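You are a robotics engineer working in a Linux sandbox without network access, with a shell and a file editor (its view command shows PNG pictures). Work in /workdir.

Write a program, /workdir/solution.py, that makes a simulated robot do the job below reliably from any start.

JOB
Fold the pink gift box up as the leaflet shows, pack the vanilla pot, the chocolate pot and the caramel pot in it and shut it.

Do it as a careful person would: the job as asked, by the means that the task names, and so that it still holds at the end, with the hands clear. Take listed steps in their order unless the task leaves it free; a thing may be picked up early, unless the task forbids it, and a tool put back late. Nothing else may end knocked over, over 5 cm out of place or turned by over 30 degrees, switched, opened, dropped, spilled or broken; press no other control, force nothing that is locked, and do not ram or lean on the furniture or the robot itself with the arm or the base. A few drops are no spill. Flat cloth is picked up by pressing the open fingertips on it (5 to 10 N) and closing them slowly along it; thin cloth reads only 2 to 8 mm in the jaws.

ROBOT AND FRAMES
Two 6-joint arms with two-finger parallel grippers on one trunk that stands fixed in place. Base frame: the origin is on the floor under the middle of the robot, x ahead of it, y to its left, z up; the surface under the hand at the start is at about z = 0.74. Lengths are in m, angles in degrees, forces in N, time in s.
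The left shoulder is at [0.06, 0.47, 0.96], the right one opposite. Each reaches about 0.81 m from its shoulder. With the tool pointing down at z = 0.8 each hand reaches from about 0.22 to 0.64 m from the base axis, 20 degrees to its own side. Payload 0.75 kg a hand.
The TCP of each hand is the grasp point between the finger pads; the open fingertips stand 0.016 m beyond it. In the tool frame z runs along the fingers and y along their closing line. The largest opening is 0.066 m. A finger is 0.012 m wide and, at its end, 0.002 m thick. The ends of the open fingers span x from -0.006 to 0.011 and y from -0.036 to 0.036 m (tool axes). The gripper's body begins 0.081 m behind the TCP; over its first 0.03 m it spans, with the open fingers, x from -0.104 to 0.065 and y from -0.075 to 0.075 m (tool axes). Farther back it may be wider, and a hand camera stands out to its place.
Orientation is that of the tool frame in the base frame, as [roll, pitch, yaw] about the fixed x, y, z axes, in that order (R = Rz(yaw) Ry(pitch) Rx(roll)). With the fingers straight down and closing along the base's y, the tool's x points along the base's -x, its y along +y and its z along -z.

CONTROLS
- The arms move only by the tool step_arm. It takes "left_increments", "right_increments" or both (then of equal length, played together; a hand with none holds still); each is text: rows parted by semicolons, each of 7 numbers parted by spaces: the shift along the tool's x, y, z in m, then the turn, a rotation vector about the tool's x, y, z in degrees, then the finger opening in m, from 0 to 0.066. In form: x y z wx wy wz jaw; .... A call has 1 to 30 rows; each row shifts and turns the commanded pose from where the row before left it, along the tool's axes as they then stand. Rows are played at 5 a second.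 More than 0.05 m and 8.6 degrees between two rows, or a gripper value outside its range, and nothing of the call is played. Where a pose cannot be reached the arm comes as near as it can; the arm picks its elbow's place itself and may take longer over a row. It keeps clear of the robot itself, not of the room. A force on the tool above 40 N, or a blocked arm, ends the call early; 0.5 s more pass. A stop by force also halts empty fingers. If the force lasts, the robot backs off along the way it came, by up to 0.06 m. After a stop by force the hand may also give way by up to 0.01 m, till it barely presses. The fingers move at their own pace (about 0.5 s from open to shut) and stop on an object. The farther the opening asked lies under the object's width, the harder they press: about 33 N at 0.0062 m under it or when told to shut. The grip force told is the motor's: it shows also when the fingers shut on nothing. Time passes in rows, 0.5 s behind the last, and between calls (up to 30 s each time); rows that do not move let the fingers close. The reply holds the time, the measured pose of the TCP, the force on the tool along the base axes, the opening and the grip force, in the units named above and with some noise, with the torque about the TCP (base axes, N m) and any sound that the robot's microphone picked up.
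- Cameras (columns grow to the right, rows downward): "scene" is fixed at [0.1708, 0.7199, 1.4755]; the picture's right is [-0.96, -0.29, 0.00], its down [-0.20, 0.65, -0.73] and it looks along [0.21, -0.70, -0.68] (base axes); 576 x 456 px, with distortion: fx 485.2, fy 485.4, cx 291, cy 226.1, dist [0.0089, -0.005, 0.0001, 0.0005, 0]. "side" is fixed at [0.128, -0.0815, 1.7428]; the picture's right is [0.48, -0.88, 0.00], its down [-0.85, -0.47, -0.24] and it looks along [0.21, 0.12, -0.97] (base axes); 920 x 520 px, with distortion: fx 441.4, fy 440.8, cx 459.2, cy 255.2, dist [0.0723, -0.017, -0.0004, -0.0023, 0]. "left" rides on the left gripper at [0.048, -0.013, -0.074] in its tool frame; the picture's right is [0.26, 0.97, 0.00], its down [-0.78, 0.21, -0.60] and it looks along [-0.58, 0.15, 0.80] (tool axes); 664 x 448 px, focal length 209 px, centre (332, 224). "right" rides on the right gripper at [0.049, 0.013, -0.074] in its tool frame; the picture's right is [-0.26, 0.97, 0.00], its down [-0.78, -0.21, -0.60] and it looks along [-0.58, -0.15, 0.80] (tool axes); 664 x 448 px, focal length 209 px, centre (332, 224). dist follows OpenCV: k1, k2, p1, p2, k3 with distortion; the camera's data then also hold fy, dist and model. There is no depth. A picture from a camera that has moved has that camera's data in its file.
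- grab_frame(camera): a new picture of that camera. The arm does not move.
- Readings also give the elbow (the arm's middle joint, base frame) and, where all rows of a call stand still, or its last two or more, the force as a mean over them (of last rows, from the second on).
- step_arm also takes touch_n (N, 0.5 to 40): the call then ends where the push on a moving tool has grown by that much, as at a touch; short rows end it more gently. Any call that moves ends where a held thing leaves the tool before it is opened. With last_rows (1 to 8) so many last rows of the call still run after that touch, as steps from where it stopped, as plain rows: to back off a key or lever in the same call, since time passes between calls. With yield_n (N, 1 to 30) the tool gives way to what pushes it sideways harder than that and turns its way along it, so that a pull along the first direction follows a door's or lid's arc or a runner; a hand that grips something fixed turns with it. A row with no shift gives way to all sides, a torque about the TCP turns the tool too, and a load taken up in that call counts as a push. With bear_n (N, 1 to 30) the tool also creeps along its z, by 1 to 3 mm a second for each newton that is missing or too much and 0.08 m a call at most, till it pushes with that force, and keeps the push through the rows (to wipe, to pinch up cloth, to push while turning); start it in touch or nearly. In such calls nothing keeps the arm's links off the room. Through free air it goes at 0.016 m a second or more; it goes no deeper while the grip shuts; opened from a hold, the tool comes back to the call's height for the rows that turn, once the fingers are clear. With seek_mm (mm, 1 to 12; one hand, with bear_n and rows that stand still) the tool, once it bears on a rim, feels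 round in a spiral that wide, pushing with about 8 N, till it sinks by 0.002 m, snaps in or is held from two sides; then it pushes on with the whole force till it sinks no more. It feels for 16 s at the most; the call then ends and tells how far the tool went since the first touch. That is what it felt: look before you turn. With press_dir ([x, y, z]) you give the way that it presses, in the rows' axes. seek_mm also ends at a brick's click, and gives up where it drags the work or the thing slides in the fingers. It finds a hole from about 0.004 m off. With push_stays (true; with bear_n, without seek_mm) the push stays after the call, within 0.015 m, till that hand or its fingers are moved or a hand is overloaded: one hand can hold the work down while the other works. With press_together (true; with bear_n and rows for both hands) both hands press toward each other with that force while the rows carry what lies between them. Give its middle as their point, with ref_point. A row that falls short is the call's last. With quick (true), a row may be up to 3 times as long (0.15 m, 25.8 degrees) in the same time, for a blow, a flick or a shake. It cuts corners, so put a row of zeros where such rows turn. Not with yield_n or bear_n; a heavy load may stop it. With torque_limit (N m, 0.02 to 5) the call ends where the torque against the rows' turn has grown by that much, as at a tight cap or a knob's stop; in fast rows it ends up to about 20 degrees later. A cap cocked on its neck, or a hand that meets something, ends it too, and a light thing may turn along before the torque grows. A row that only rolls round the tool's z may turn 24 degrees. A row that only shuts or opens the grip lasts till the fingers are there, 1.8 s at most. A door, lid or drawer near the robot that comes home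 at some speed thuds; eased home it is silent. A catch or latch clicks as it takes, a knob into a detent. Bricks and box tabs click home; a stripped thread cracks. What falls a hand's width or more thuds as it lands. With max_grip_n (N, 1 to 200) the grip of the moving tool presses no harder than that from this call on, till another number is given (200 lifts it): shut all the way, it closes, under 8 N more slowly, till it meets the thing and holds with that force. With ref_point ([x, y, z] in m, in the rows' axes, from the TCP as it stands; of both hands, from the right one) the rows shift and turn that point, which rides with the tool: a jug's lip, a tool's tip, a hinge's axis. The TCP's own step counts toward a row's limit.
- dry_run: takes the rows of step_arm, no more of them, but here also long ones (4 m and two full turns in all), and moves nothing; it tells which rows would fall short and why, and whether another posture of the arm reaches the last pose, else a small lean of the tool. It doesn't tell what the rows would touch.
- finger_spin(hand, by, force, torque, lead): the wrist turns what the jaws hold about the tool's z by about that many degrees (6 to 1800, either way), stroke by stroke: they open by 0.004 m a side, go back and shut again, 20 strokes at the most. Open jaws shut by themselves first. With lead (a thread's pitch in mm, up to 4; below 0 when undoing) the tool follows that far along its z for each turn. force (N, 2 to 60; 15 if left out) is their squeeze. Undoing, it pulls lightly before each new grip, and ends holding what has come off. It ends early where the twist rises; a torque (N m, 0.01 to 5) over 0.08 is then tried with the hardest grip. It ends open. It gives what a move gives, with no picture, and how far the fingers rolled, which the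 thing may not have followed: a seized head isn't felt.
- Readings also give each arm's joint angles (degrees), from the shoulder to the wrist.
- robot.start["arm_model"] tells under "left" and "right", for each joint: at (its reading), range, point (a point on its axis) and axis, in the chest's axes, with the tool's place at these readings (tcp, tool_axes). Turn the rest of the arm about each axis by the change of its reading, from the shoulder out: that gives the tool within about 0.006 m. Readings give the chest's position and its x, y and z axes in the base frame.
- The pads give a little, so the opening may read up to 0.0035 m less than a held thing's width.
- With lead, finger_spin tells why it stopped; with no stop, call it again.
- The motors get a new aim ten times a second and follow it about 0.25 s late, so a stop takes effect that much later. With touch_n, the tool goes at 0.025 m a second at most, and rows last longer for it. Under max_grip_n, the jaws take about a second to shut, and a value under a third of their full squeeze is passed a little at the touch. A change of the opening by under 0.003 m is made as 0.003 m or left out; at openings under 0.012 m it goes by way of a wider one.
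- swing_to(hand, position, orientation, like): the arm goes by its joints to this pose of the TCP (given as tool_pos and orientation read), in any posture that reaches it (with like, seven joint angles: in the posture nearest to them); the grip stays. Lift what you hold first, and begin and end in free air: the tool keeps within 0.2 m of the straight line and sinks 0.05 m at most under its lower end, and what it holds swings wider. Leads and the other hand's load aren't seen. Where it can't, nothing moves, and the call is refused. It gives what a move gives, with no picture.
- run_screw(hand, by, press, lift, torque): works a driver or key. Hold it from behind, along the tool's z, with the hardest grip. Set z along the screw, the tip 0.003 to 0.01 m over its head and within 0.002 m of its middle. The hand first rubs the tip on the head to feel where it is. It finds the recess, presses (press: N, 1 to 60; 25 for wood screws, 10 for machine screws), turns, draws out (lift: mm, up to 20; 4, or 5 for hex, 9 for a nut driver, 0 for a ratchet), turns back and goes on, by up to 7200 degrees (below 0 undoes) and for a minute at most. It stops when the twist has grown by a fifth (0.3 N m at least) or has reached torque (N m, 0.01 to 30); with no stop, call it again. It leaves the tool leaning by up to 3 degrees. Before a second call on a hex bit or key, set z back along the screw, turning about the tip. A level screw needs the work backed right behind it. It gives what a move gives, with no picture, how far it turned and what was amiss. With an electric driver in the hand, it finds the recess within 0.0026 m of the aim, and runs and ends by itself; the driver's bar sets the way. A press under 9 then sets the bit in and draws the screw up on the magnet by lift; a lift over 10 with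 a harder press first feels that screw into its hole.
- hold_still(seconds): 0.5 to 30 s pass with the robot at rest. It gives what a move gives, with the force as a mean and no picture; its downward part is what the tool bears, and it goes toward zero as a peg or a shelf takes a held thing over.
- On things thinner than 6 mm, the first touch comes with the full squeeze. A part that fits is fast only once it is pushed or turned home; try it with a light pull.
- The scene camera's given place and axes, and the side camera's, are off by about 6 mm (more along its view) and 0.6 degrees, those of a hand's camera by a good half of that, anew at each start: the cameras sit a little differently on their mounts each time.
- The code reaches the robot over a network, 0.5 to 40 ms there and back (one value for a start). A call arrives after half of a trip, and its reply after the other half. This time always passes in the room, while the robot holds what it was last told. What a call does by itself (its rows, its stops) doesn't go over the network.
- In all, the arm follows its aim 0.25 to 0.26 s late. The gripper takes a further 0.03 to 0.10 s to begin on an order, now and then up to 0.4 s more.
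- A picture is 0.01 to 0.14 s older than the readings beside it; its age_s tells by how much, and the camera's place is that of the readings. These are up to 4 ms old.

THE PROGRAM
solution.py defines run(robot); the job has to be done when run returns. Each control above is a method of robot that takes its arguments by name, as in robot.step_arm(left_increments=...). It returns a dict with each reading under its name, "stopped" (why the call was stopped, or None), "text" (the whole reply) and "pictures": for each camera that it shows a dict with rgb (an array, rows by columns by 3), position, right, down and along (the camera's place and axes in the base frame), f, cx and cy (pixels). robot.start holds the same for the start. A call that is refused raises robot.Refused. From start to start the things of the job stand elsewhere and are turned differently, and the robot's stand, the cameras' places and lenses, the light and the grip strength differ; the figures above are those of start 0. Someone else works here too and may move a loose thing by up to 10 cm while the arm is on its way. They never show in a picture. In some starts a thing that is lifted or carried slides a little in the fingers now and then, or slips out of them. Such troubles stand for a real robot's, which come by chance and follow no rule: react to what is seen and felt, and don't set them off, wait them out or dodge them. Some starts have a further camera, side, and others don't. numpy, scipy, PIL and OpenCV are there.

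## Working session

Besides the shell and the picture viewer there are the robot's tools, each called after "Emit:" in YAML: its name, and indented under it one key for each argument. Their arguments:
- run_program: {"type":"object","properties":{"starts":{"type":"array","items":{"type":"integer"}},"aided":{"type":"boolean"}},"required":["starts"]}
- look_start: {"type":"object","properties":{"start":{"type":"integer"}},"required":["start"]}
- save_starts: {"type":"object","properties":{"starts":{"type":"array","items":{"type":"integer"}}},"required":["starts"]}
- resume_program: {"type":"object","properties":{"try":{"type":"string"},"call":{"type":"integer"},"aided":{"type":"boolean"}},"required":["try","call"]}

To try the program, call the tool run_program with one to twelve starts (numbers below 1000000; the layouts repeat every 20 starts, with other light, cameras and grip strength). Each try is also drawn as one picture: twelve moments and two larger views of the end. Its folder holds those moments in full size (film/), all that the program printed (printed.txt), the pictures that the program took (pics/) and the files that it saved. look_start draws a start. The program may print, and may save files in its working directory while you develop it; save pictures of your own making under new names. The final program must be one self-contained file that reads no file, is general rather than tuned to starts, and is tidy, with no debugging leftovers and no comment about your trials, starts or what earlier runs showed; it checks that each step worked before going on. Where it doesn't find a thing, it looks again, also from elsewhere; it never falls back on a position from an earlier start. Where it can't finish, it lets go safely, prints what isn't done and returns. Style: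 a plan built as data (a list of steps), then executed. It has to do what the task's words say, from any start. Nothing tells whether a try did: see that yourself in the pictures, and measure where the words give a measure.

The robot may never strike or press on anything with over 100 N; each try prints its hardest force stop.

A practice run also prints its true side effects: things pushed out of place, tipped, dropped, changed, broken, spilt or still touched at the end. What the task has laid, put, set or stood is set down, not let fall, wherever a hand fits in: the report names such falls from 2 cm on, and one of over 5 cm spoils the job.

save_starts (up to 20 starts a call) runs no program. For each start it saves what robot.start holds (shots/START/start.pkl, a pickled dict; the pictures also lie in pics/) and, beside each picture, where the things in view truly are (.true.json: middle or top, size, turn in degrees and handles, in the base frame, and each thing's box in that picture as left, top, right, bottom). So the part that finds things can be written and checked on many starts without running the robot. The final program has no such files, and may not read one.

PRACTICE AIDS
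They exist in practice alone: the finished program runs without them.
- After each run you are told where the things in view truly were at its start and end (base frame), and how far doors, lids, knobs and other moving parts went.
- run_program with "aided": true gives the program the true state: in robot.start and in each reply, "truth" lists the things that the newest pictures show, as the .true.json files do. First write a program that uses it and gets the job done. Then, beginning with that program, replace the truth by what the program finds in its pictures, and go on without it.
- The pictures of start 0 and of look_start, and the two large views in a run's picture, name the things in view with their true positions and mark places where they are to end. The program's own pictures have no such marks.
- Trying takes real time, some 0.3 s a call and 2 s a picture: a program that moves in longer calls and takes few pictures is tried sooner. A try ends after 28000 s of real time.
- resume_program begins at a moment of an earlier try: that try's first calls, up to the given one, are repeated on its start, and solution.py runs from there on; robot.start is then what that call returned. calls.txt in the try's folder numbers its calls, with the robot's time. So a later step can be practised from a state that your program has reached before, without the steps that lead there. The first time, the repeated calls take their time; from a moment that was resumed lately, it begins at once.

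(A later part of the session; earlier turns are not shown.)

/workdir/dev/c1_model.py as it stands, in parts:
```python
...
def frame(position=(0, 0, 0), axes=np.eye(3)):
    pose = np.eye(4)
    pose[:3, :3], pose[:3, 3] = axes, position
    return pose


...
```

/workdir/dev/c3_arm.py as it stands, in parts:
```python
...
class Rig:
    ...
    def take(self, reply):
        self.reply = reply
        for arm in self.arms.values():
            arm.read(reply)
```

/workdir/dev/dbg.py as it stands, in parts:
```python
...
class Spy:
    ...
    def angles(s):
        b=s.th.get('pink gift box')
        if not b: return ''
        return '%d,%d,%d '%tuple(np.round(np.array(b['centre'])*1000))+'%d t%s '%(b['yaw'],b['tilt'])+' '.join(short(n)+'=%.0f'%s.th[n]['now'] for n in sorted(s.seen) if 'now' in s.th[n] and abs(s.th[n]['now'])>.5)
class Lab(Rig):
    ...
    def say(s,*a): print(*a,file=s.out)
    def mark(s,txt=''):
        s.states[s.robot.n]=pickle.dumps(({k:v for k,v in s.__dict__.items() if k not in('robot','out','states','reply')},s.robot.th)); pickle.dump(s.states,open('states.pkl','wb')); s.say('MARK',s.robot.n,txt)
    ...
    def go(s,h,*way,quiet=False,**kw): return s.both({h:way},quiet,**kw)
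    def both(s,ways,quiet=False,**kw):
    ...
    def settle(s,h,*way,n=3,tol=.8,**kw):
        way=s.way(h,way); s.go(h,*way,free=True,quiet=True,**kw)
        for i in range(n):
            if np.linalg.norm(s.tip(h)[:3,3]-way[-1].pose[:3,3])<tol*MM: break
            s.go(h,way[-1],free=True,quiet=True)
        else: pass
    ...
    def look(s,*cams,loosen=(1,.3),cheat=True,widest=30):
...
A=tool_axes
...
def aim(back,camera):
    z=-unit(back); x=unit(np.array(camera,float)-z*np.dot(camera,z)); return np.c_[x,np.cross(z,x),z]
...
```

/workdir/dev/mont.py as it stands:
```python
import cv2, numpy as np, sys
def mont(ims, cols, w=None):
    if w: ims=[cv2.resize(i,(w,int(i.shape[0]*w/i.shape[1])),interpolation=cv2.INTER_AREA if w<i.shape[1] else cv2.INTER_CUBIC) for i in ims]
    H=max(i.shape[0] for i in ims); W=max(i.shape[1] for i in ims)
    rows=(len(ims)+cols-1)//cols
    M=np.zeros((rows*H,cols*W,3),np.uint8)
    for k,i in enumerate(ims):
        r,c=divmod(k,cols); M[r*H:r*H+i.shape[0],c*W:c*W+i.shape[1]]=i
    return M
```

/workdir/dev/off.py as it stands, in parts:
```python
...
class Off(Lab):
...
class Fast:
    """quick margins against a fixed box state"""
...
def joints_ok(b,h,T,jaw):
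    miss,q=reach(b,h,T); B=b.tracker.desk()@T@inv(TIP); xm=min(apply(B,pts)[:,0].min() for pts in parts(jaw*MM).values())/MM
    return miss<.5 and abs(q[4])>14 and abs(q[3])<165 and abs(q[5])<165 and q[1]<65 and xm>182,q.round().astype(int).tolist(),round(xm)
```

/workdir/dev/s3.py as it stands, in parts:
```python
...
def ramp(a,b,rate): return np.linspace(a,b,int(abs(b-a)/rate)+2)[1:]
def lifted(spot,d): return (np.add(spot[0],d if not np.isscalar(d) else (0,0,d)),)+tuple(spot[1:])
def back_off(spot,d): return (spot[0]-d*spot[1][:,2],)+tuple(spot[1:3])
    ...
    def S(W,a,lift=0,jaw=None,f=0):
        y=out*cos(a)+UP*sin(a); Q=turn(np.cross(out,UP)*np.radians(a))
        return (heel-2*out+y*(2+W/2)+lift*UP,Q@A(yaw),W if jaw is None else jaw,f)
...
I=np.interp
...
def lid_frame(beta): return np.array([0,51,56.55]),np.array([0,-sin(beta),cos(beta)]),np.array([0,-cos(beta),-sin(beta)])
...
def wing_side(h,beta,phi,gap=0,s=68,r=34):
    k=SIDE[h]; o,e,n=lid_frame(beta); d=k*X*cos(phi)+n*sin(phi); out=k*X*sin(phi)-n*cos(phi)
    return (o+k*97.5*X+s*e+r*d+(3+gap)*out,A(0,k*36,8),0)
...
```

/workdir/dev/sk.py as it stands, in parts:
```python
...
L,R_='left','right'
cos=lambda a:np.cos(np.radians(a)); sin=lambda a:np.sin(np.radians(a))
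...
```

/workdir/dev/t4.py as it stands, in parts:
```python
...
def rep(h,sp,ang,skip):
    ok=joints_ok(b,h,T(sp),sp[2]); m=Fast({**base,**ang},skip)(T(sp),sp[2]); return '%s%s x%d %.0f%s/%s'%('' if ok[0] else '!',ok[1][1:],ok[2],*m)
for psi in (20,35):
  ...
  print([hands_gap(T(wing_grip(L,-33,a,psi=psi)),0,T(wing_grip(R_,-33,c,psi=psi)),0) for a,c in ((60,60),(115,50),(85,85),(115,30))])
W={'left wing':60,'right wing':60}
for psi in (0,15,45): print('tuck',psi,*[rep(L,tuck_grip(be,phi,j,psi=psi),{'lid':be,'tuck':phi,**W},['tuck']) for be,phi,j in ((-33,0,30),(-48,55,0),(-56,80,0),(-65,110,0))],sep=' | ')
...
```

```bash
cd /workdir; ls runs | tail -5; ls runs/086*/ | head -30; tail -40 runs/086*/out.txt | cut -c1-220; cat dev/last.sh dev/show.py; sed -n 1,45p dev/sk.py
```

```text
082_start6
083_start6
084_start6
085_start6
086_start6
calls.txt
film
film.png
joints.txt
out.txt
ov_411_left.png
ov_411_right.png
ov_425_left.png
ov_425_right.png
ov_429_left.png
ov_439_left.png
ov_443_left.png
ov_443_right.png
ov_452_left.png
ov_452_right.png
ov_456_right.png
ov_466_right.png
ov_475_right.png
pics
printed.txt
solution.py
states.pkl
445 r 96,52,133 e 0.8,2.9,-1.9 F 5,-7,0 j0.0/22 | 349,49,741 -86 t0 lbe=89 li=85 lo=90 lt=94 lw=88 L=-28 rbe=89 ri=85 rt=94 rw=98 T=62
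446 l -96,17,125 e -5.1,-3.0,-3.2 F 4,6,-2 j0.0/22 | 349,49,741 -85 t0 lbe=90 li=85 lo=90 lt=94 lw=89 rbe=90 ri=85 ro=90 rt=94 rw=93 T=62
446 r 96,17,125 e 2.0,1.5,0.9 F -5,9,-2 j0.0/22 | 349,49,741 -85 t0 lbe=90 li=85 lo=90 lt=94 lw=89 rbe=90 ri=85 ro=90 rt=94 rw=93 T=62
447 l -96,-4,109 e -5.5,-3.7,-0.7 F 2,3,0 j0.0/22 | 349,49,741 -85 t0 lbe=90 lfe=89 li=85 lo=90 lt=94 lw=68 rbe=90 ri=85 ro=90 rt=94 rw=67
447 r 96,-4,109 e -0.1,-0.4,2.1 F -5,8,-2 j0.0/22 | 349,49,741 -85 t0 lbe=90 lfe=89 li=85 lo=90 lt=94 lw=68 rbe=90 ri=85 ro=90 rt=94 rw=67
448 l -96,-16,93 e -4.4,-3.3,1.6 F 0,2,2 j0.0/23 | 349,49,741 -85 t0 lfe=89 li=85 lo=90 lt=94 lw=68 rbe=90 rfe=89 ri=85 ro=90 rt=94 rw=67
448 r 96,-16,93 e 1.6,-1.5,-4.1 F -1,1,3 j0.0/22 | 349,49,741 -85 t0 lfe=89 li=85 lo=90 lt=94 lw=68 rbe=90 rfe=89 ri=85 ro=90 rt=94 rw=67
449 l -96,-24,72 e -4.4,-3.2,1.9 F 0,2,2 j0.0/22 | 349,49,741 -85 t0 lfe=89 li=85 lo=90 lt=94 lw=68 rbe=90 rfe=89 ri=85 ro=90 rt=94 rw=67
449 r 96,-24,72 e 1.2,-0.2,-3.9 F -1,1,3 j0.0/22 | 349,49,741 -85 t0 lfe=89 li=85 lo=90 lt=94 lw=68 rbe=90 rfe=89 ri=85 ro=90 rt=94 rw=67
450 l -145,-28,136 e -3.9,-1.4,-2.0 F 3,5,-3 j0.0/22 | 349,49,741 -85 t0 lbe=90 lfe=89 li=85 lo=90 lt=94 lw=68 rfe=89 ri=85 ro=90 rt=94 rw=67
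450 r 145,-28,136 e 0.6,0.3,1.5 F -4,5,-2 j0.0/22 | 349,49,741 -85 t0 lbe=90 lfe=89 li=85 lo=90 lt=94 lw=68 rfe=89 ri=85 ro=90 rt=94 rw=67
look 452 left 273/313 right 270/330 box 347.8,51.0,740.2 -85.0 -148.6,-27.7,133.9 145.1,-25.5,138.2 | 349,49,741 -85 t0 lbe=90 lfe=89 li=85 lo=90 lt=94 lw=68 rfe=89 ri=85 ro=90 rt=94 rw=67
349,49,741 -85 t0 lbe=90 lfe=89 li=85 lo=90 lt=94 lw=68 rfe=89 ri=85 ro=90 rt=94 rw=67
MARK 452 
MISS 0.2510182963101919
455 r 22,142,138 e 90.2,-131.8,95.8 F 3,-6,0 j66.0/0 | 349,49,741 -85 t0 B=90 lt=94 lw=68 L=-21 rbe=90 rfe=89 ri=85 ro=90 rt=94 rw=67 T=62
look 456 right 287/301 box 347.7,49.5,740.1 -84.9 110.5,10.0,233.8 | 349,49,741 -85 t0 B=90 lt=94 lw=68 L=-21 rbe=90 rfe=89 ri=85 ro=90 rt=94 rw=67 T=62
MISS 0.24072678229219627
457 r 22,97,139 e 69.3,-126.8,126.9 F -3,7,-2 j55.1/0 | 349,49,741 -85 t0 lo=90 lt=94 lw=68 L=-21 rbe=90 rfe=89 ri=85 ro=90 rt=94 rw=67 T=62
MISS 0.21977107284059466
458 r 22,82,140 e 66.2,-117.5,124.7 F -8,12,-2 j55.1/0 | 349,49,741 -85 t0 lo=90 lt=94 lw=68 L=-21 rbe=90 rfe=89 ri=85 ro=90 rt=94 rw=67 T=62
MISS 0.19916231695479913
460 r 22,-28,96 e 27.6,-39.5,60.3 F 9,-7,-1 j55.1/0 | 349,49,741 -85 t0 B=90 F=90 lt=94 L=-29 rbe=89 rfe=89 ri=85 ro=90 rt=94 rw=67 T=62
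461 r 22,-26,93 e 0.5,-0.4,-0.3 F -10,8,-2 j49.0/0 | 349,49,741 -85 t0 B=90 F=90 lt=94 L=-29 rbe=89 rfe=89 ri=85 ro=90 rt=94 rw=67 T=62
462 r 22,-22,90 e -0.3,-0.1,-0.2 F -11,7,-2 j42.2/0 | 349,49,741 -85 t0 B=90 F=90 lt=94 L=-29 rbe=89 rfe=89 ri=85 ro=90 rt=94 rw=67 T=62
463 r 22,-18,89 e 0.7,-0.2,0.1 F -7,6,-2 j35.0/0 | 349,49,741 -85 t0 B=90 F=90 lt=94 L=-29 rbe=89 rfe=89 ri=85 ro=90 rt=94 rw=67 T=62
464 r 22,-24,72 e -0.6,-0.1,0.5 F -8,5,-2 j35.0/0 | 349,49,741 -85 t0 B=90 F=90 lt=94 L=-29 rbe=89 rfe=89 ri=85 ro=90 rt=94 rw=67 T=62
MARK 464 
465 r 21,-38,68 e -0.3,-0.7,-0.1 F -7,4,-1 j66.0/0 | 349,49,741 -85 t0 B=90 F=90 li=85 lt=94 L=-29 rbe=89 rfe=89 ri=85 ro=90 rt=94 rw=67
look 466 right 239/297 box 346.9,49.8,740.1 -84.9 21.3,-38.1,67.8 | 349,49,741 -85 t0 B=90 F=90 li=85 lt=94 L=-29 rbe=89 rfe=89 ri=85 ro=90 rt=94 rw=67
467 r 21,-43,59 e -1.5,0.0,-3.5 F 8,-5,2 j66.0/0 | 349,49,741 -85 t0 B=90 F=90 li=85 lo=90 lt=94 L=-29 rbe=89 rfe=89 ri=85 ro=90 rt=94
MARK 467 
468 r 22,-36,95 e 2.2,-0.5,-5.7 F -1,1,3 j0.0/20 | 349,49,741 -85 t0 B=90 F=90 lt=94 L=-29 rbe=89 rfe=89 ri=85 ro=90 rt=94 rw=67 T=62
469 r 22,-36,60 e 0.8,-0.4,-4.0 F -1,0,2 j0.0/20 | 349,49,741 -85 t0 B=90 F=90 li=85 lt=94 L=-29 rbe=89 rfe=89 ri=85 ro=90 rt=94 rw=67
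470 r 22,-36,57 e 2.1,-1.5,-7.3 F 2,-1,2 j0.0/20 | 349,49,741 -85 t0 B=90 F=90 li=85 lt=94 L=-29 rbe=89 rfe=89 ri=85 ro=90 rt=94 rw=67
471 r 22,-36,56 e 3.7,-2.6,-11.7 F -1,0,4 j0.0/20 | 349,49,741 -85 t0 B=90 F=90 li=85 lt=94 L=-29 rbe=89 rfe=89 ri=85 ro=90 rt=94 rw=67
472 r 22,-36,54 e 5.4,-3.6,-15.6 F 0,1,4 j0.0/20 | 349,49,741 -85 t0 B=90 F=90 li=85 lt=94 L=-29 rbe=89 rfe=89 ri=85 ro=90 rt=94 rw=67
473 r 22,-36,140 e -2.1,0.5,5.7 F -1,1,-4 j0.0/21 | 349,49,741 -85 t0 B=90 F=89 lt=94 lw=67 L=-29 rfe=89 ri=85 ro=90 rt=94 rw=67 T=62
look 475 right 89/101 box 348.8,50.0,740.1 -85.0 18.9,-37.8,151.0 | 349,49,741 -85 t0 B=90 F=89 lt=94 lw=67 L=-29 rfe=89 ri=85 ro=90 rt=94 rw=67 T=62
349,49,741 -85 t0 B=90 F=89 lt=94 lw=67 L=-29 rfe=89 ri=85 ro=90 rt=94 rw=67 T=62
#!/bin/bash
# usage: last.sh [width] [names to drop]
cd /workdir; d=$(ls -d runs/* | tail -1); grep -v -E "^look" $d/out.txt | sed -E "s/ (${2:-zz})=[0-9-]+//g" | cut -c1-${1:-150}; head -20 $d/printed.txt
import sys,glob,cv2,numpy as np,os
sys.path.insert(0,'/workdir/dev')
from mont import mont
# usage: show.py [run|last] cols width idx...
a=sys.argv[1:]; run=sorted(glob.glob('/workdir/runs/*'))[-1] if a[0]=='last' else '/workdir/runs/'+a[0]
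fs=sorted(f for f in glob.glob(run+'/pics/*.png') if not os.path.basename(f).startswith('000'))
if len(a)>3:
    if a[3].isalpha(): fs=[f for f in fs if a[3] in f]; a=a[:3]+a[4:]
if len(a)>3: fs=[fs[int(i)] for i in a[3:]]
ims=[]
for f in fs:
    i=cv2.imread(f)
    if 'left' in f or 'right' in f: i=cv2.rotate(i,cv2.ROTATE_180)
    i=np.clip((i/255.)**.8*255,0,255).astype(np.uint8)
    cv2.putText(i,os.path.basename(f)[:-4],(5,20),0,.6,(0,255,0),2); ims.append(i)
cv2.imwrite('/workdir/dev/t.png',mont(ims,int(a[1]),int(a[2]))); print(run,len(fs))
from dbg import *
L,R_='left','right'
cos=lambda a:np.cos(np.radians(a)); sin=lambda a:np.sin(np.radians(a))
UP=np.array([0,0,1.])
def drag(b,x=.343,y=.155,yaw=-90,f=7):
    P={L:([-185,15,0],A(0,0,5)),R_:([185,15,0],A(0,15,10))}
    up=lambda h,w,j=0,f=0:(np.add(P[h][0],(0,0,w)),P[h][1],j,f)
    b.both({h:[up(h,100,66)] for h in P},free=True,quiet=True)
    b.look(L,R_)
    b.both({h:[up(h,15)] for h in P},free=True,quiet=True)
    b.both({h:[up(h,12)] for h in P},free=True,quiet=True)
    b.both({h:[up(h,1.5),up(h,1.5,0,f)] for h in P},step=.006)
    tr=b.tracker; D=tr.desk(); G=frame((x,y,D[2,3]),turn((0,0,np.radians(yaw))))
    loc={h:inv(D)@b.tip(h) for h in P}
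    n=int(distance(D,G,.005,1.5))+1
    def push(h): return unit((G@loc[h]-D@loc[h])[:3,3])*.7*f-UP*f
    b.both({h:[Spot(between(D,G,k/n)@loc[h],0,push(h)) for k in range(0,n+1)]+[Spot(G@loc[h],0,-UP*f)] for h in P})
    a,c=b.tip(L)[:3,3],b.tip(R_)[:3,3]; d=c-a; m=(a+c)/2; yaw=np.arctan2(d[1],d[0]); m=m-turn((0,0,yaw))@(0,.015,0)
    tr.reset([0,1,5],[.003,.003,.03],[m[0],m[1],yaw]); b.say('guess',m*1000,np.degrees(yaw))
    b.both({h:[up(h,1.5),up(h,15),up(h,100,66)] for h in P},quiet=True)
    b.look(L,R_)
def hold(b,h,at,R,f=15):
    b.go(h,([*at,70],R,0),([*at,15],R,0),free=True,quiet=True)
    b.go(h,([*at,1.5],R,0),([*at,1.5],R,0,f),step=.006)
def finger(at,out,yaw,o,z,lean=5,W=66,f=0,lean2=0):
    """the outer finger's inner tip corner at o out from `at`, z up"""
    out=np.array([*out,0.]); y=out*cos(lean)-UP*sin(lean)
    return (np.array([*at,0.])+o*out+z*UP-y*W/2,A(yaw,lean*out[0]+lean2*abs(out[1]),lean*out[1]+lean2*abs(out[0])),W,f)
def pry(b,h,at,out,yaw,ell,th,N=3,lean=4,lean2=0,W=66,gap=4):
    o3=np.array([*out,0.]); S=lambda o,z,f=0:finger(at,out,yaw,o,z,lean,W,f,lean2)
    b.settle(h,S(ell+gap,50)); b.look(h,loosen=(2,1))
    b.settle(h,S(ell+gap,8))
    b.go(h,S(ell+gap,.2),S(ell+gap,.2,3),step=.004)
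    b.go(h,S(ell,.2,-UP*2-o3*(N+2)),S(ell,.2,-UP*1-o3*(N+1)),step=.002)
    for t0 in range(0,th,15):
        b.go(h,*[S(ell*cos(t),.2+ell*sin(t),-N*(o3*cos(t)+UP*sin(t))+1*(UP*cos(t)-o3*sin(t))) for t in range(t0+3,t0+16,3)])
    return S
def stay(b,h,F,jaw=None,n=1,**kw):
    """command = measured + mid band + give(F)"""
    a=b.arms[h]; lo,hi=a.dead_band(a.joints); q=a.joints+(lo+hi)/2+a.give(a.joints,b.F(F))
    pose=a.chain.forward(q)[0]; st=inv(a.command)@pose; a.command=pose; a.aim=a.joints; a.push=np.zeros(3)
    if jaw is not None: a.jaw=jaw*MM
    rows=[" ".join("%.6f"%x for x in (*st[:3,3],*np.degrees(turn_of(st)),a.jaw))]+["0 0 0 0 0 0 %.4f"%a.jaw]*(n-1)
    b.take(b.robot.step_arm(**{h+'_increments':'; '.join(rows)},**kw))
def corner(b,h,at,out,txt=''):
```

```bash
cd /workdir/dev; cat >> s3.py <<'EOF'
def tuck_grip(beta,phi,W=0,out=0,psi=50,u=-66,r=38,cam=-1):
    o,e,n=lid_frame(beta); d=lid_frame(beta+phi)[1]; back=cos(psi)*d-sin(psi)*X
    return (o+99.2*e+u*X+r*d+out*back,aim(back,cam*X),W)
def corner_vee(h,beta,phi,gap=0,behind=0,W=42,s=60,lean=35,twist=25,lv=6):
    """one fingertip behind the lid, the other outside the wing"""
    k=SIDE[h]; o,e,n=lid_frame(beta); R=A(90+k*twist,k*lean,lv); y=R[:,1]*np.sign(R[1,1])
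    a=o+s*e-(2.5+behind)*n; b=a-W*y; r=(b-o)@n
    du=k*(97.5+r*cos(phi)/sin(phi)+5.5+gap)-b[0]
    return (a-W/2*y+du*X,R,W)
EOF
cat > t5.py <<'EOF'
from off import *
from s3 import *
b=Off('086',425)
print(b.tracker.x[:6])
base={n:90 for n in INDEX if n not in('floor','lid','tuck') and 'wing' not in n}
T=lambda sp:frame(np.array(sp[0])*MM,sp[1])
def rep(h,sp,ang,skip):
    ok=joints_ok(b,h,T(sp),sp[2]); m=Fast({**base,**ang},skip)(T(sp),sp[2]); return '%s%s x%d %.0f%s/%s'%('' if ok[0] else '!',','.join(map(str,ok[1][1:])),ok[2],*m)
W={'left wing':68,'right wing':68}
for psi,u,r in ((35,-55,36),(45,-55,38),(55,-66,38),(65,-70,40)):
  for be in (-45,-24):
    print('tuck',psi,be,*[rep(L,tuck_grip(x,phi,j,out,psi,u,r),{'lid':x,'tuck':phi,**W},['tuck']) for x,phi,j,out in ((-24,0,40,40),(be*.4-14,45,0,0),(be*.7-7,80,0,0),(be,112,0,0))],sep=' | ')
for h in HANDS:
  print(h,*[rep(h,corner_vee(h,be,phi),{'lid':be,'tuck':60,h+' wing':phi},[]) for be,phi in ((-28,68),(0,68),(12,98),(25,98),(40,98),(55,90))],sep=' | ')
  for be in (12,25,40,55):
    p,R,W=corner_vee(h,be,98); y=R[:,1]*np.sign(R[1,1]); o,e,n=lid_frame(be); print([((q-o)@np.c_[X,e,n]).round() for q in (p+y*W/2,p-y*W/2)])
EOF
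python t5.py
```

```text
[ 0.3  0.1  0.7  0.  -0.  -1.5]
tuck | 35 | -45 | 35,66,41,85,-64 x419 25/ | 16,101,37,37,-83 x338 25/ | !12,121,161,5,141 x273 25/ | 22,130,-162,44,95 x229 17c-/lw
tuck | 35 | -24 | 35,66,41,85,-64 x419 25/ | 11,110,36,25,-85 x307 25/ | 11,130,-155,26,94 x216 25/ | 31,134,-156,75,85 x190 17c-/lw
tuck | 45 | -45 | 31,77,51,79,-72 x412 25/ | 16,106,59,37,-106 x339 25/ | !13,123,131,20,166 x281 25f-/lw | 23,131,-4,-48,-71 x240 8f-/lw
tuck | 45 | -24 | 31,77,51,79,-72 x412 25/ | 11,114,68,28,-119 x309 25/ | !12,133,172,32,120 x226 25f-/lw | !31,136,-174,76,90 x202 8f-/lw
tuck | 55 | -45 | 29,88,62,75,-84 x403 25/ | 18,111,78,43,-128 x342 25/ | !16,125,123,36,168 x294 12f-/lw | 25,132,154,56,119 x255 -5f-/lw
tuck | 55 | -24 | 29,88,62,75,-84 x403 25/ | 13,118,88,37,-143 x313 25/ | 14,135,148,43,135 x241 12f-/lw | 31,137,-15,-78,-85 x216 -5f-/lw
tuck | 65 | -45 | 29,96,73,74,-95 x394 25/ | 21,113,91,53,-142 x344 25/ | !21,124,117,50,168 x302 6f-/lw | 28,129,137,63,126 x266 -9f-/lw
tuck | 65 | -24 | 29,96,73,74,-95 x394 25/ | 17,120,98,50,-155 x317 25/ | 18,133,133,55,142 x251 6f-/lw | 32,135,147,78,99 x228 -9f-/lw
left | 23,107,47,49,60 x334 -2f-/L | 18,113,48,48,60 x307 0f+/lw | 18,113,49,45,62 x295 1f-/L | 17,116,51,44,61 x281 1f-/L | 17,119,53,42,59 x268 1f-/L | 17,122,56,40,55 x257 1f-/L
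[array([-82.,  60.,  -2.]), array([-98.,  62.,  36.])]
[array([-82.,  60.,  -3.]), array([-98.,  70.,  35.])]
[array([-83.,  60.,  -3.]), array([-99.,  80.,  31.])]
[array([-84.,  60.,  -2.]), array([-100.,   88.,   25.])]
right | 35,85,42,50,-102 x340 -3f-/L | 30,91,43,48,-102 x312 0f+/rw | 31,90,42,46,-99 x299 1f-/L | 30,93,44,44,-100 x286 1f-/L | 29,96,45,42,-101 x272 1f-/L | 29,100,48,40,-104 x261 1f-/L
[array([82., 60., -2.]), array([98., 62., 36.])]
[array([82., 60., -3.]), array([98., 70., 35.])]
[array([83., 60., -3.]), array([99., 80., 31.])]
[array([84., 60., -2.]), array([100.,  88.,  25.])]
```

```bash
cd /workdir/dev; cat > t5.py <<'EOF'
from off import *
from s3 import *
b=Off('086',425)
base={n:90 for n in INDEX if n not in('floor','lid','tuck') and 'wing' not in n}
T=lambda sp:frame(np.array(sp[0])*MM,sp[1])
def rep(h,sp,ang,skip):
    ok=joints_ok(b,h,T(sp),sp[2]); m=Fast({**base,**ang},skip)(T(sp),sp[2]); return '%s%s %.0f%s/%s'%('' if ok[0] else '!',','.join(map(str,ok[1][1:])),*m)
W={'left wing':68,'right wing':68}
for psi,u,r in ((45,-55,38),(50,-52,40)):
  for cam in (1,-1):
   for be in (-62,-75):
    print('tuck',psi,cam,be,*[rep(L,tuck_grip(x,phi,j,out,psi,u,r,cam),{'lid':x,'tuck':phi,**W},['tuck']) for x,phi,j,out in ((-24,0,40,40),(-30,45,0,0),(be*.7-7,80,0,0),(be,112,0,0),(-35,65,30,40))],sep=' | ')
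EOF
python t5.py
```

```text
tuck | 45 | 1 | -62 | 31,79,51,78,106 25/ | 15,109,62,35,69 25/ | 18,114,91,23,30 17f+/lw | 23,123,153,31,-43 -0f+/lw | 6,122,82,24,40 25/
tuck | 45 | 1 | -75 | 31,79,51,78,106 25/ | 15,109,62,35,69 25/ | 22,107,73,30,52 17f+/lw | 25,116,122,25,-7 -0f+/lw | 6,122,82,24,40 25/
tuck | 45 | -1 | -62 | 31,77,51,79,-72 25/ | 15,108,61,35,-109 25/ | 18,114,90,23,-148 25f-/lw | 22,123,154,30,137 8f-/lw | 6,122,80,23,-138 25/
tuck | 45 | -1 | -75 | 31,77,51,79,-72 25/ | 15,108,61,35,-109 25/ | 22,106,72,30,-126 25f-/lw | !25,116,123,24,174 8f-/lw | 6,122,80,23,-138 25/
tuck | 50 | 1 | -62 | 30,83,57,76,102 25/ | 16,110,72,37,59 25/ | 19,115,98,29,22 15f+/lw | 24,123,145,37,-37 -2f+/lw | 8,123,91,30,29 25/
tuck | 50 | 1 | -75 | 30,83,57,76,102 25/ | 16,110,72,37,59 25/ | 24,108,82,34,43 15f+/lw | 27,116,121,31,-7 -2f+/lw | 8,123,91,30,29 25/
tuck | 50 | -1 | -62 | 30,81,56,76,-77 25/ | 16,109,71,37,-119 25/ | 19,115,97,29,-156 23c-/lw | 24,123,146,36,142 5f-/lw | 7,123,90,29,-150 25/
tuck | 50 | -1 | -75 | 30,81,56,76,-77 25/ | 16,109,71,37,-119 25/ | 23,107,81,34,-136 23c-/lw | !26,116,121,31,174 5f-/lw | 7,123,90,29,-150 25/
```

```bash
cd /workdir/dev; cat >> s3.py <<'EOF'
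def fold_tuck(b,top=112,be=-70):
    b0=b.robot.th['lid']['now']; S=lambda *a:tuck_grip(*a,psi=45,u=-50,r=39,cam=1)
    b.go(R_,([230,0,200],A(0,10,0),66),quiet=True)
    b.go(L,([-190,40,230],A(0,-20,0),66),quiet=True)
    b.go(L,S(b0,0,66,60),far=True,free=True); b.look(L); b.mark()
    b.settle(L,S(b0,0,40,30),S(b0,0,40),n=1); b.go(L,*[S(b0,0,W) for W in (25,12,4,0,0,0)])
    B=lambda p:I(p,[0,45,top],[b0,b0-10,be])
    for a,c in ((0,30),(30,70),(70,top)): b.go(L,*[S(B(p),p) for p in ramp(a,c,5)])
    b.take(b.robot.hold_still(seconds=6))
    b.go(L,*[S(I(p,[65,top],[-33,be]),p) for p in ramp(top,65,5)])
    b.go(L,S(-33,65,10),S(-33,65,30),S(-33,65,30,50)); b.look(L); b.say(b.robot.angles()); b.mark()
def wings_in(b,end=50,top=100):
    b0=b.robot.th['lid']['now']; S=corner_vee
    b.go(L,([-230,60,200],A(0,-30,0),66),quiet=True)
    b.both({h:[back_off(S(h,b0,68,20,10),40)[:2]+(66,)] for h in HANDS},far=True,free=True); b.look(*HANDS); b.mark()
    b.both({h:[S(h,b0,68,30,10),S(h,b0,68,6,8)] for h in HANDS},free=True)
    b.both({h:[S(h,x,68,4) for x in ramp(b0-5,2,4)] for h in HANDS},free=True)
    b.both({h:[S(h,I(p,[68,top],[2,8]),p) for p in ramp(68,top,5)] for h in HANDS},free=True)
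    for a,c in ((8,20),(20,35),(35,end)): b.both({h:[S(h,x,I(x,[35,50],[top,85])) for x in ramp(a,c,3)] for h in HANDS},free=True)
    b.mark()
    b.go(R_,S(R_,end,85,40,10),lifted(S(R_,end,85,60,10),70)); b.look(R_); b.say(b.robot.angles()); b.mark()
def tuck_in(b,top=118,b0=50):
    h=R_; p0=b.robot.th['tuck']['now']; S=tuck_vee
    wide=lambda sp:sp[:2]+(66,)
    b.go(h,([150,0,210],A(0,10,0),66),quiet=True); b.go(h,wide(S(b0,p0,60)),far=True,free=True); b.look(h)
    b.go(h,wide(S(b0,p0,15)),free=True); b.go(h,wide(S(b0,p0)),S(b0,p0),free=True)
    b.go(L,corner_vee(L,b0,85,40,10),lifted(corner_vee(L,b0,85,60,10),70))
    for a,c in ((p0,80),(80,100),(100,top)): b.go(h,*[S(b0,p) for p in ramp(a,c,5)])
    b.go(h,*[S(x,top-max(0,x-56)/3) for x in ramp(b0,69,2)]); b.look(h); b.mark()
    def P(beta,W,s=63,f=0,gap=0):
        o,e,n=lid_frame(beta); R=A(90,10,I(beta,[69,90],[-22,-12])); y=R[:,1]*np.sign(R[1,1])
        return (o+22*X+s*e-(.75+gap)*n-y*W/2,R,W,f)
    b.go(h,P(69,50),P(69,66)); b.look(h)
    b.go(h,*[P(x,66) for x in ramp(69,80,3)]); b.mark()
    Q=lambda w,f=0:([22,-36,w],A(90,10,-3),0,f)
    b.go(h,P(80,66,gap=25),Q(110),Q(95),free=True)
    b.go(h,Q(70),Q(60,1),step=.004)
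    for w,f in ((57.5,3),(56,6),(54,9)): b.go(h,Q(w,f),step=.002)
    b.go(h,Q(60),Q(140)); b.take(b.robot.hold_still(seconds=10)); b.look(h); b.say(b.robot.angles())
EOF
cat > ../solution.py <<'EOF'
import sys; sys.path.insert(0,'/workdir/dev')
from s3 import *
def run(robot):
    b=Lab(robot,('086',425))
    fold_tuck(b); wings_in(b); tuck_in(b)
EOF
```

```text
(no output)
```

Emit:
resume_program:
  try: "086_start6"
  call: 425
  aided: true

```text
start 6: the program ran to its end; ended at 917 s after 48 calls; force stops 0; side effects: none; picture: runs/087_start6/film.png
truly, at the start (base frame, m): pink gift box middle [0.35, 0.163, 0.741], turned -108.0 degrees; vanilla pot middle [0.341, -0.184, 0.771], turned -87.0 degrees; pink gift box inside top [0.354, 0.161, 0.742], turned -108.0 degrees; chocolate pot middle [0.428, -0.161, 0.771], turned -75.0 degrees; caramel pot middle [0.515, -0.138, 0.771], turned -63.0 degrees; pink gift box front wall middle [0.275, 0.187, 0.741], turned to 0.0 degrees (shut 90.0, open 0.0); pink gift box back wall middle [0.425, 0.138, 0.741], turned to -0.0 degrees (shut 90.0, open 0.0); pink gift box right outer wall middle [0.308, 0.035, 0.741], turned to -0.0 degrees (shut 90.0, open 0.0); pink gift box right front ear middle [0.237, 0.068, 0.741], turned to -0.0 degrees (shut 90.0, open 0.0); pink gift box right back ear middle [0.384, 0.019, 0.741], turned to 0.0 degrees (shut 90.0, open 0.0); pink gift box right wall top middle [0.299, 0.007, 0.741], turned to -0.0 degrees (shut 90.0, open 0.0); pot board middle [0.428, -0.161, 0.745], turned -75.0 degrees; pink gift box right inner wall middle [0.289, -0.022, 0.741], turned to -0.0 degrees (shut 90.0, open 0.0); pink gift box lid middle [0.499, 0.113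, 0.741], turned to -0.0 degrees (shut 90.0, open 0.0); pink gift box left outer wall middle [0.392, 0.29, 0.741], turned to -0.0 degrees (shut 90.0, open 0.0); pink gift box right lid wing middle [0.463, 0.001, 0.741], turned to 0.0 degrees (shut 90.0, open 0.0)
truly, at the end (base frame, m): pink gift box middle [0.342, 0.061, 0.741], turned -89.0 degrees; vanilla pot middle [0.345, 0.111, 0.763], turned -41.0 degrees; pink gift box inside top [0.346, 0.061, 0.742], turned -89.0 degrees; chocolate pot middle [0.343, 0.055, 0.763], turned -75.0 degrees; caramel pot middle [0.345, 0.004, 0.763], turned -63.0 degrees; pink gift box left lid wing middle [0.409, 0.167, 0.849], turned to 68.3 degrees (shut 90.0, open 0.0); pink gift box front wall middle [0.291, 0.06, 0.769], turned to 89.5 degrees (shut 90.0, open 0.0); pink gift box lid middle [0.425, 0.062, 0.836], turned to -39.1 degrees (shut 90.0, open 0.0); pink gift box right wall top middle [0.344, -0.043, 0.797], turned to 94.3 degrees (shut 90.0, open 0.0); pink gift box tuck flap middle [0.446, 0.062, 0.897], turned to 64.0 degrees (shut 90.0, open 0.0); pink gift box left wall top middle [0.34, 0.164, 0.797], turned to 94.3 degrees (shut 90.0, open 0.0); pink gift box right lid wing middle [0.413, -0.044, 0.849], turned to 67.6 degrees (shut 90.0, open 0.0); pink gift box right inner wall middle [0.344, -0.04, 0.769], turned to 85.0 degrees (shut 90.0, open 0.0); pink gift box back wall middle [0.393, 0.062, 0.769], turned to 89.7 degrees (shut 90.0, open 0.0); pink gift box right outer wall middle [0.344, -0.045, 0.769], turned to 89.5 degrees (shut 90.0, open 0.0); pink gift box left outer wall middle [0.34, 0.167, 0.769], turned to 89.5 degrees (shut 90.0, open 0.0)
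truly, parts that move: pink gift box front wall turns from 90 (shut) to 0 (open) degrees: 0 at the start, 0 to 89.5 on the way, 89.5 at the end; pink gift box back wall turns from 90 (shut) to 0 (open) degrees: -0 at the start, -0 to 90.8 on the way, 89.7 at the end; pink gift box right outer wall turns from 90 (shut) to 0 (open) degrees: -0 at the start, -0 to 89.5 on the way, 89.5 at the end; pink gift box right front ear turns from 90 (shut) to 0 (open) degrees: -0 at the start, -0 to 89.4 on the way, 89.4 at the end; pink gift box right back ear turns from 90 (shut) to 0 (open) degrees: 0 at the start, 0 to 89.4 on the way, 89.4 at the end; pink gift box right wall top turns from 90 (shut) to 0 (open) degrees: -0 at the start, -0 to 94.5 on the way, 94.3 at the end; pink gift box right inner wall turns from 90 (shut) to 0 (open) degrees: -0 at the start, -0 to 85 on the way, 85 at the end; pink gift box lid turns from 90 (shut) to 0 (open) degrees: -0 at the start, -67.1 to -0 on the way, -39.1 at the end
```

```bash
/workdir/dev/last.sh 150 'ri|ro|rt|li|lo|lt|lbe|lfe|rbe|rfe|B'
```

```text
428 l -92,123,222 e -0.0,0.5,-0.2 F -2,-8,-1 j65.6/0 | 347,60,741 -89 t0 lw=68 L=-24 rw=67
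MARK 429 
432 l -50,106,183 e -0.1,-1.5,-0.4 F 2,5,0 j1.0/28 | 347,60,741 -89 t0 lw=68 L=-24 rw=67
433 l -50,101,181 e 0.5,-1.7,2.2 F 3,7,1 j1.0/28 | 347,60,741 -89 t0 lw=68 L=-27 rw=67 T=25
434 l -50,109,160 e 0.8,-0.1,3.4 F 2,2,6 j1.0/28 | 347,60,741 -89 t0 F=89 lw=68 L=-44 rw=67 T=67
435 l -50,118,119 e 1.1,-0.1,4.0 F 1,1,5 j1.0/28 | 345,60,741 -90 t0 F=90 lw=67 L=-66 rw=67 T=109
437 l -50,84,173 e -1.3,-1.1,-0.6 F 5,5,1 j1.0/29 | 342,61,741 -89 t0 F=90 lw=67 L=-33 rw=67 T=66
438 l -85,66,203 e -1.5,-0.3,-2.2 F 5,5,-2 j30.6/0 | 342,61,741 -89 t0 lw=67 L=-33 rw=67 T=64
342,61,741 -89 t0 lw=67 L=-33 rw=67 T=64
MARK 439 
441 l -145,79,129 e -0.3,-0.4,0.6 F -1,-5,0 j66.0/0 | 342,61,741 -89 t0 lw=67 rw=67 T=64
441 r 145,79,129 e -1.6,0.0,1.9 F 2,-6,0 j66.0/0 | 342,61,741 -89 t0 lw=67 rw=67 T=64
MARK 443 
444 l -108,74,98 e -0.4,-0.9,0.1 F -2,-4,2 j42.2/0 | 342,61,741 -89 t0 lw=67 L=-33 rw=67 T=64
444 r 108,74,98 e 0.3,-4.1,1.8 F 6,-6,1 j41.8/0 | 342,61,741 -89 t0 lw=67 L=-33 rw=67 T=64
445 l -114,32,113 e -1.5,-0.0,-0.2 F 3,7,-2 j42.2/0 | 342,61,741 -89 t0 lw=83 L=-27 rw=81 T=64
445 r 114,32,113 e 1.0,2.5,0.0 F -5,8,-3 j41.8/0 | 342,61,741 -89 t0 lw=83 L=-27 rw=81 T=64
446 l -89,26,113 e 0.2,1.4,0.1 F -4,-4,0 j41.8/0 | 342,61,741 -89 t0 F=90 lw=118 L=-38 rw=118 T=64
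446 r 89,26,113 e -0.3,1.7,-0.5 F 5,-5,2 j41.8/0 | 342,61,741 -89 t0 F=90 lw=118 L=-38 rw=118 T=64
447 l -89,14,111 e -0.0,0.3,0.7 F 4,5,-2 j42.2/0 | 342,61,741 -89 t0 F=90 lw=99 L=-40 rw=68 T=64
447 r 89,14,111 e -0.8,-1.5,0.6 F -6,8,-3 j41.8/0 | 342,61,741 -89 t0 F=90 lw=99 L=-40 rw=68 T=64
448 l -89,-1,104 e -0.2,-0.4,0.0 F 4,6,-4 j42.2/0 | 342,61,741 -89 t0 F=90 lw=68 L=-39 rw=68 T=64
448 r 89,-1,104 e -0.2,-0.5,0.0 F -5,7,-2 j41.8/0 | 342,61,741 -89 t0 F=90 lw=68 L=-39 rw=68 T=64
449 l -98,-13,94 e 0.9,-0.3,0.1 F 4,6,-3 j42.2/0 | 342,61,741 -89 t0 F=90 lw=68 L=-39 rw=68 T=64
449 r 98,-13,94 e 0.8,0.3,0.4 F -5,7,-2 j41.8/0 | 342,61,741 -89 t0 F=90 lw=68 L=-39 rw=68 T=64
MARK 449 
450 r 157,-6,171 e -0.8,2.9,1.5 F -1,1,-4 j41.8/0 | 342,61,741 -89 t0 F=90 lw=68 L=-39 rw=68 T=64
342,61,741 -89 t0 F=90 lw=68 L=-39 rw=68 T=64
MARK 451 
453 r 22,-10,162 e -2.4,-1.3,-0.1 F 10,-8,-1 j66.0/0 | 342,61,741 -89 t0 F=90 lw=68 L=-39 rw=68 T=64
455 r 22,-20,118 e -0.4,0.4,0.5 F -15,11,-0 j66.0/0 | 342,61,741 -89 t0 F=90 lw=68 L=-39 rw=68 T=64
456 r 22,-23,104 e -0.1,-0.2,-0.6 F -1,2,3 j54.7/0 | 342,61,741 -89 t0 F=90 lw=68 L=-39 rw=68
457 l -157,-6,171 e 0.7,-1.5,-0.7 F 1,-0,-5 j42.2/0 | 342,61,741 -89 t0 F=90 lw=68 L=-39 rw=68 T=64
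458 r 22,-22,101 e 1.1,1.8,-0.3 F -13,9,-1 j50.7/0 | 342,61,741 -89 t0 F=90 lw=68 L=-39 rw=68 T=64
459 r 22,-18,98 e 0.7,2.1,0.3 F -12,7,-2 j43.5/0 | 342,61,741 -89 t0 F=90 lw=68 L=-39 rw=68 T=64
460 r 22,-14,96 e 1.0,2.3,0.9 F -8,4,-2 j33.7/0 | 342,61,741 -89 t0 F=90 lw=68 L=-39 rw=68 T=64
461 r 22,-24,72 e -0.1,1.1,-1.5 F -9,4,-4 j36.7/0 | 342,61,741 -89 t0 F=90 lw=68 L=-39 rw=68
MARK 462 
463 r 21,-38,68 e -0.7,2.1,1.3 F -8,3,-2 j66.0/0 | 342,61,741 -89 t0 F=90 lw=68 L=-39 rw=68
465 r 21,-43,59 e -1.4,2.2,-0.4 F 8,-3,1 j66.0/0 | 342,61,741 -89 t0 F=90 lw=68 L=-39 rw=68
MARK 465 
466 r 22,-36,95 e 1.0,0.5,-1.4 F -2,0,3 j0.0/22 | 342,61,741 -89 t0 F=90 lw=68 L=-39 rw=68 T=64
467 r 22,-36,60 e 1.7,-0.5,-3.6 F 4,-2,1 j0.0/22 | 342,61,741 -89 t0 F=90 lw=68 L=-39 rw=68
468 r 22,-36,58 e 2.1,-0.7,-5.9 F -1,-0,2 j0.0/22 | 342,61,741 -89 t0 F=90 lw=68 L=-39 rw=68
469 r 22,-36,56 e 5.6,-0.6,-13.1 F 5,-2,1 j0.0/22 | 342,61,741 -89 t0 F=90 lw=68 L=-39 rw=68
470 r 22,-36,54 e 7.3,-1.2,-15.2 F -2,1,3 j0.0/22 | 342,61,741 -89 t0 F=90 lw=68 L=-39 rw=68
471 r 22,-36,140 e 0.4,2.1,1.4 F -2,0,-3 j0.0/22 | 342,61,741 -89 t0 F=90 lw=68 L=-39 rw=68 T=64
342,61,741 -89 t0 F=90 lw=68 L=-39 rw=68 T=64
```

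```bash
cd /workdir/dev; cat >> s3.py <<'EOF'
def lid_vee(beta,twist,behind=0,out=0,W=42,s=60,o=82):
    """left hand: one fingertip behind the lid; with less twist the other one comes in on the wing"""
    top,e,n=lid_frame(beta); R=A(90-twist,-35,6); y=R[:,1]*np.sign(R[1,1])
    return (top+s*e-(2.5+behind)*n-(o+out)*X-W/2*y,R,W)
def wings_in(b,end=50,top=100):
    S=lid_vee; Q=lambda *a:wing_side(R_,*a)
    b.go(L,([-200,110,200],A(0,-30,0),66),quiet=True)
    p,R,W=S(0,65); behind=lambda v,up=0,out=0:(np.array([p[0]-out,v,p[2]-6+up]),R,W)
    b.go(L,behind(150,50,50),far=True,free=True); b.go(L,behind(150),free=True); b.mark()
    b.go(L,behind(100),step=.008); b.go(L,behind(70),S(5,65),step=.008,free=True)
    b.go(R_,back_off(Q(5,68,20),50)[:2]+(66,),far=True,free=True); b.look(R_); b.mark()
    b.go(R_,Q(5,68,10),free=True)
    b.both({L:[S(I(t,[25,65],[8,5]),t) for t in ramp(65,25,5)],R_:[Q(I(p,[60,top],[5,8]),p) for p in ramp(60,top,5)]},free=True)
    for a,c in ((8,20),(20,35),(35,end)): b.both({L:[S(x,I(x,[35,50],[25,42])) for x in ramp(a,c,3)],R_:[Q(x,I(x,[35,50],[top,85])) for x in ramp(a,c,3)]},free=True)
    b.mark()
    b.go(R_,Q(end,85,20),lifted(Q(end,85,40),70)); b.look(R_); b.say(b.robot.angles()); b.mark()
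def tuck_in(b,top=118,b0=50):
    h=R_; p0=b.robot.th['tuck']['now']; S=tuck_vee
    wide=lambda sp:sp[:2]+(66,)
    b.go(h,([150,0,210],A(0,10,0),66),quiet=True); b.go(h,wide(S(b0,p0,60)),far=True,free=True); b.look(h)
    b.go(h,wide(S(b0,p0,15)),free=True); b.go(h,wide(S(b0,p0)),S(b0,p0),free=True)
    b.go(L,lid_vee(b0,42,10,5),lifted(lid_vee(b0,42,20,80),70))
    for a,c in ((p0,80),(80,100),(100,top)): b.go(h,*[S(b0,p) for p in ramp(a,c,5)])
    b.go(h,*[S(x,top-max(0,x-56)/3) for x in ramp(b0,69,2)]); b.look(h); b.mark()
    def P(beta,W,s=63,f=0,gap=0):
        o,e,n=lid_frame(beta); R=A(90,10,I(beta,[69,90],[-22,-12])); y=R[:,1]*np.sign(R[1,1])
        return (o+22*X+s*e-(.75+gap)*n-y*W/2,R,W,f)
    b.go(h,P(69,50),P(69,66)); b.look(h)
    b.go(h,*[P(x,66) for x in ramp(69,80,3)]); b.mark()
    Q=lambda w,f=0:([22,-36,w],A(90,10,-3),0,f)
    b.go(h,P(80,66,gap=25),Q(110),Q(95),free=True)
    b.go(h,Q(70),Q(60,1),step=.004)
    for w,f in ((57.5,3),(56,6),(54,9)): b.go(h,Q(w,f),step=.002)
    b.go(h,Q(60),Q(140)); b.take(b.robot.hold_still(seconds=10)); b.look(h); b.say(b.robot.angles())
EOF
cat > ../solution.py <<'EOF'
import sys; sys.path.insert(0,'/workdir/dev')
from s3 import *
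def run(robot):
    b=Lab(robot,('087',439))
    wings_in(b); tuck_in(b)
EOF
```

```text
(no output)
```

Emit:
resume_program:
  try: "087_start6"
  call: 439
  aided: true

```text
start 6: the program ran to its end; ended at 915 s after 36 calls; force stops 0; side effects: none; picture: runs/088_start6/film.png
truly, at the start (base frame, m): pink gift box middle [0.35, 0.163, 0.741], turned -108.0 degrees; vanilla pot middle [0.341, -0.184, 0.771], turned -87.0 degrees; pink gift box inside top [0.354, 0.161, 0.742], turned -108.0 degrees; chocolate pot middle [0.428, -0.161, 0.771], turned -75.0 degrees; caramel pot middle [0.515, -0.138, 0.771], turned -63.0 degrees; pink gift box front wall middle [0.275, 0.187, 0.741], turned to 0.0 degrees (shut 90.0, open 0.0); pink gift box back wall middle [0.425, 0.138, 0.741], turned to -0.0 degrees (shut 90.0, open 0.0); pink gift box right outer wall middle [0.308, 0.035, 0.741], turned to -0.0 degrees (shut 90.0, open 0.0); pink gift box right front ear middle [0.237, 0.068, 0.741], turned to -0.0 degrees (shut 90.0, open 0.0); pink gift box right back ear middle [0.384, 0.019, 0.741], turned to 0.0 degrees (shut 90.0, open 0.0); pink gift box right wall top middle [0.299, 0.007, 0.741], turned to -0.0 degrees (shut 90.0, open 0.0); pot board middle [0.428, -0.161, 0.745], turned -75.0 degrees; pink gift box right inner wall middle [0.289, -0.022, 0.741], turned to -0.0 degrees (shut 90.0, open 0.0); pink gift box lid middle [0.499, 0.113, 0.741], turned to -0.0 degrees (shut 90.0, open 0.0); pink gift box left outer wall middle [0.392, 0.29, 0.741], turned to -0.0 degrees (shut 90.0, open 0.0); pink gift box right lid wing middle [0.463, 0.001, 0.741], turned to 0.0 degrees (shut 90.0, open 0.0)
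truly, at the end (base frame, m): pink gift box middle [0.339, 0.062, 0.741], turned -88.0 degrees; vanilla pot middle [0.34, 0.112, 0.763], turned -40.0 degrees; pink gift box inside top [0.343, 0.062, 0.742], turned -88.0 degrees; chocolate pot middle [0.34, 0.056, 0.763], turned -74.0 degrees; caramel pot middle [0.344, 0.005, 0.763], turned -61.0 degrees; pink gift box lid middle [0.339, 0.062, 0.795], turned to 91.5 degrees (shut 90.0, open 0.0); pink gift box front wall middle [0.288, 0.06, 0.769], turned to 89.3 degrees (shut 90.0, open 0.0); pink gift box tuck flap middle [0.29, 0.06, 0.768], turned to 88.1 degrees (shut 90.0, open 0.0); pink gift box right wall top middle [0.344, -0.042, 0.797], turned to 94.0 degrees (shut 90.0, open 0.0); pink gift box right lid wing middle [0.343, -0.036, 0.774], turned to 88.9 degrees (shut 90.0, open 0.0); pink gift box left wall top middle [0.335, 0.166, 0.797], turned to 94.1 degrees (shut 90.0, open 0.0); pink gift box right front ear middle [0.314, -0.043, 0.768], turned to 89.4 degrees (shut 90.0, open 0.0); pink gift box right inner wall middle [0.343, -0.039, 0.769], turned to 85.3 degrees (shut 90.0, open 0.0); pink gift box back wall middle [0.39, 0.064, 0.769], turned to 90.9 degrees (shut 90.0, open 0.0); pink gift box right outer wall middle [0.344, -0.044, 0.769], turned to 89.5 degrees (shut 90.0, open 0.0); pink gift box right back ear middle [0.372, -0.04, 0.767], turned to 89.5 degrees (shut 90.0, open 0.0)
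truly, parts that move: pink gift box front wall turns from 90 (shut) to 0 (open) degrees: 0 at the start, 0 to 89.5 on the way, 89.3 at the end; pink gift box back wall turns from 90 (shut) to 0 (open) degrees: -0 at the start, -0 to 91.4 on the way, 90.9 at the end; pink gift box right outer wall turns from 90 (shut) to 0 (open) degrees: -0 at the start, -0 to 89.5 on the way, 89.5 at the end; pink gift box right front ear turns from 90 (shut) to 0 (open) degrees: -0 at the start, -0 to 89.5 on the way, 89.4 at the end; pink gift box right back ear turns from 90 (shut) to 0 (open) degrees: 0 at the start, 0 to 89.5 on the way, 89.5 at the end; pink gift box right wall top turns from 90 (shut) to 0 (open) degrees: -0 at the start, -0 to 94.4 on the way, 94 at the end; pink gift box right inner wall turns from 90 (shut) to 0 (open) degrees: -0 at the start, -0 to 85.3 on the way, 85.3 at the end; pink gift box lid turns from 90 (shut) to 0 (open) degrees: -0 at the start, -67.1 to 91.5 on the way, 91.5 at the end
```

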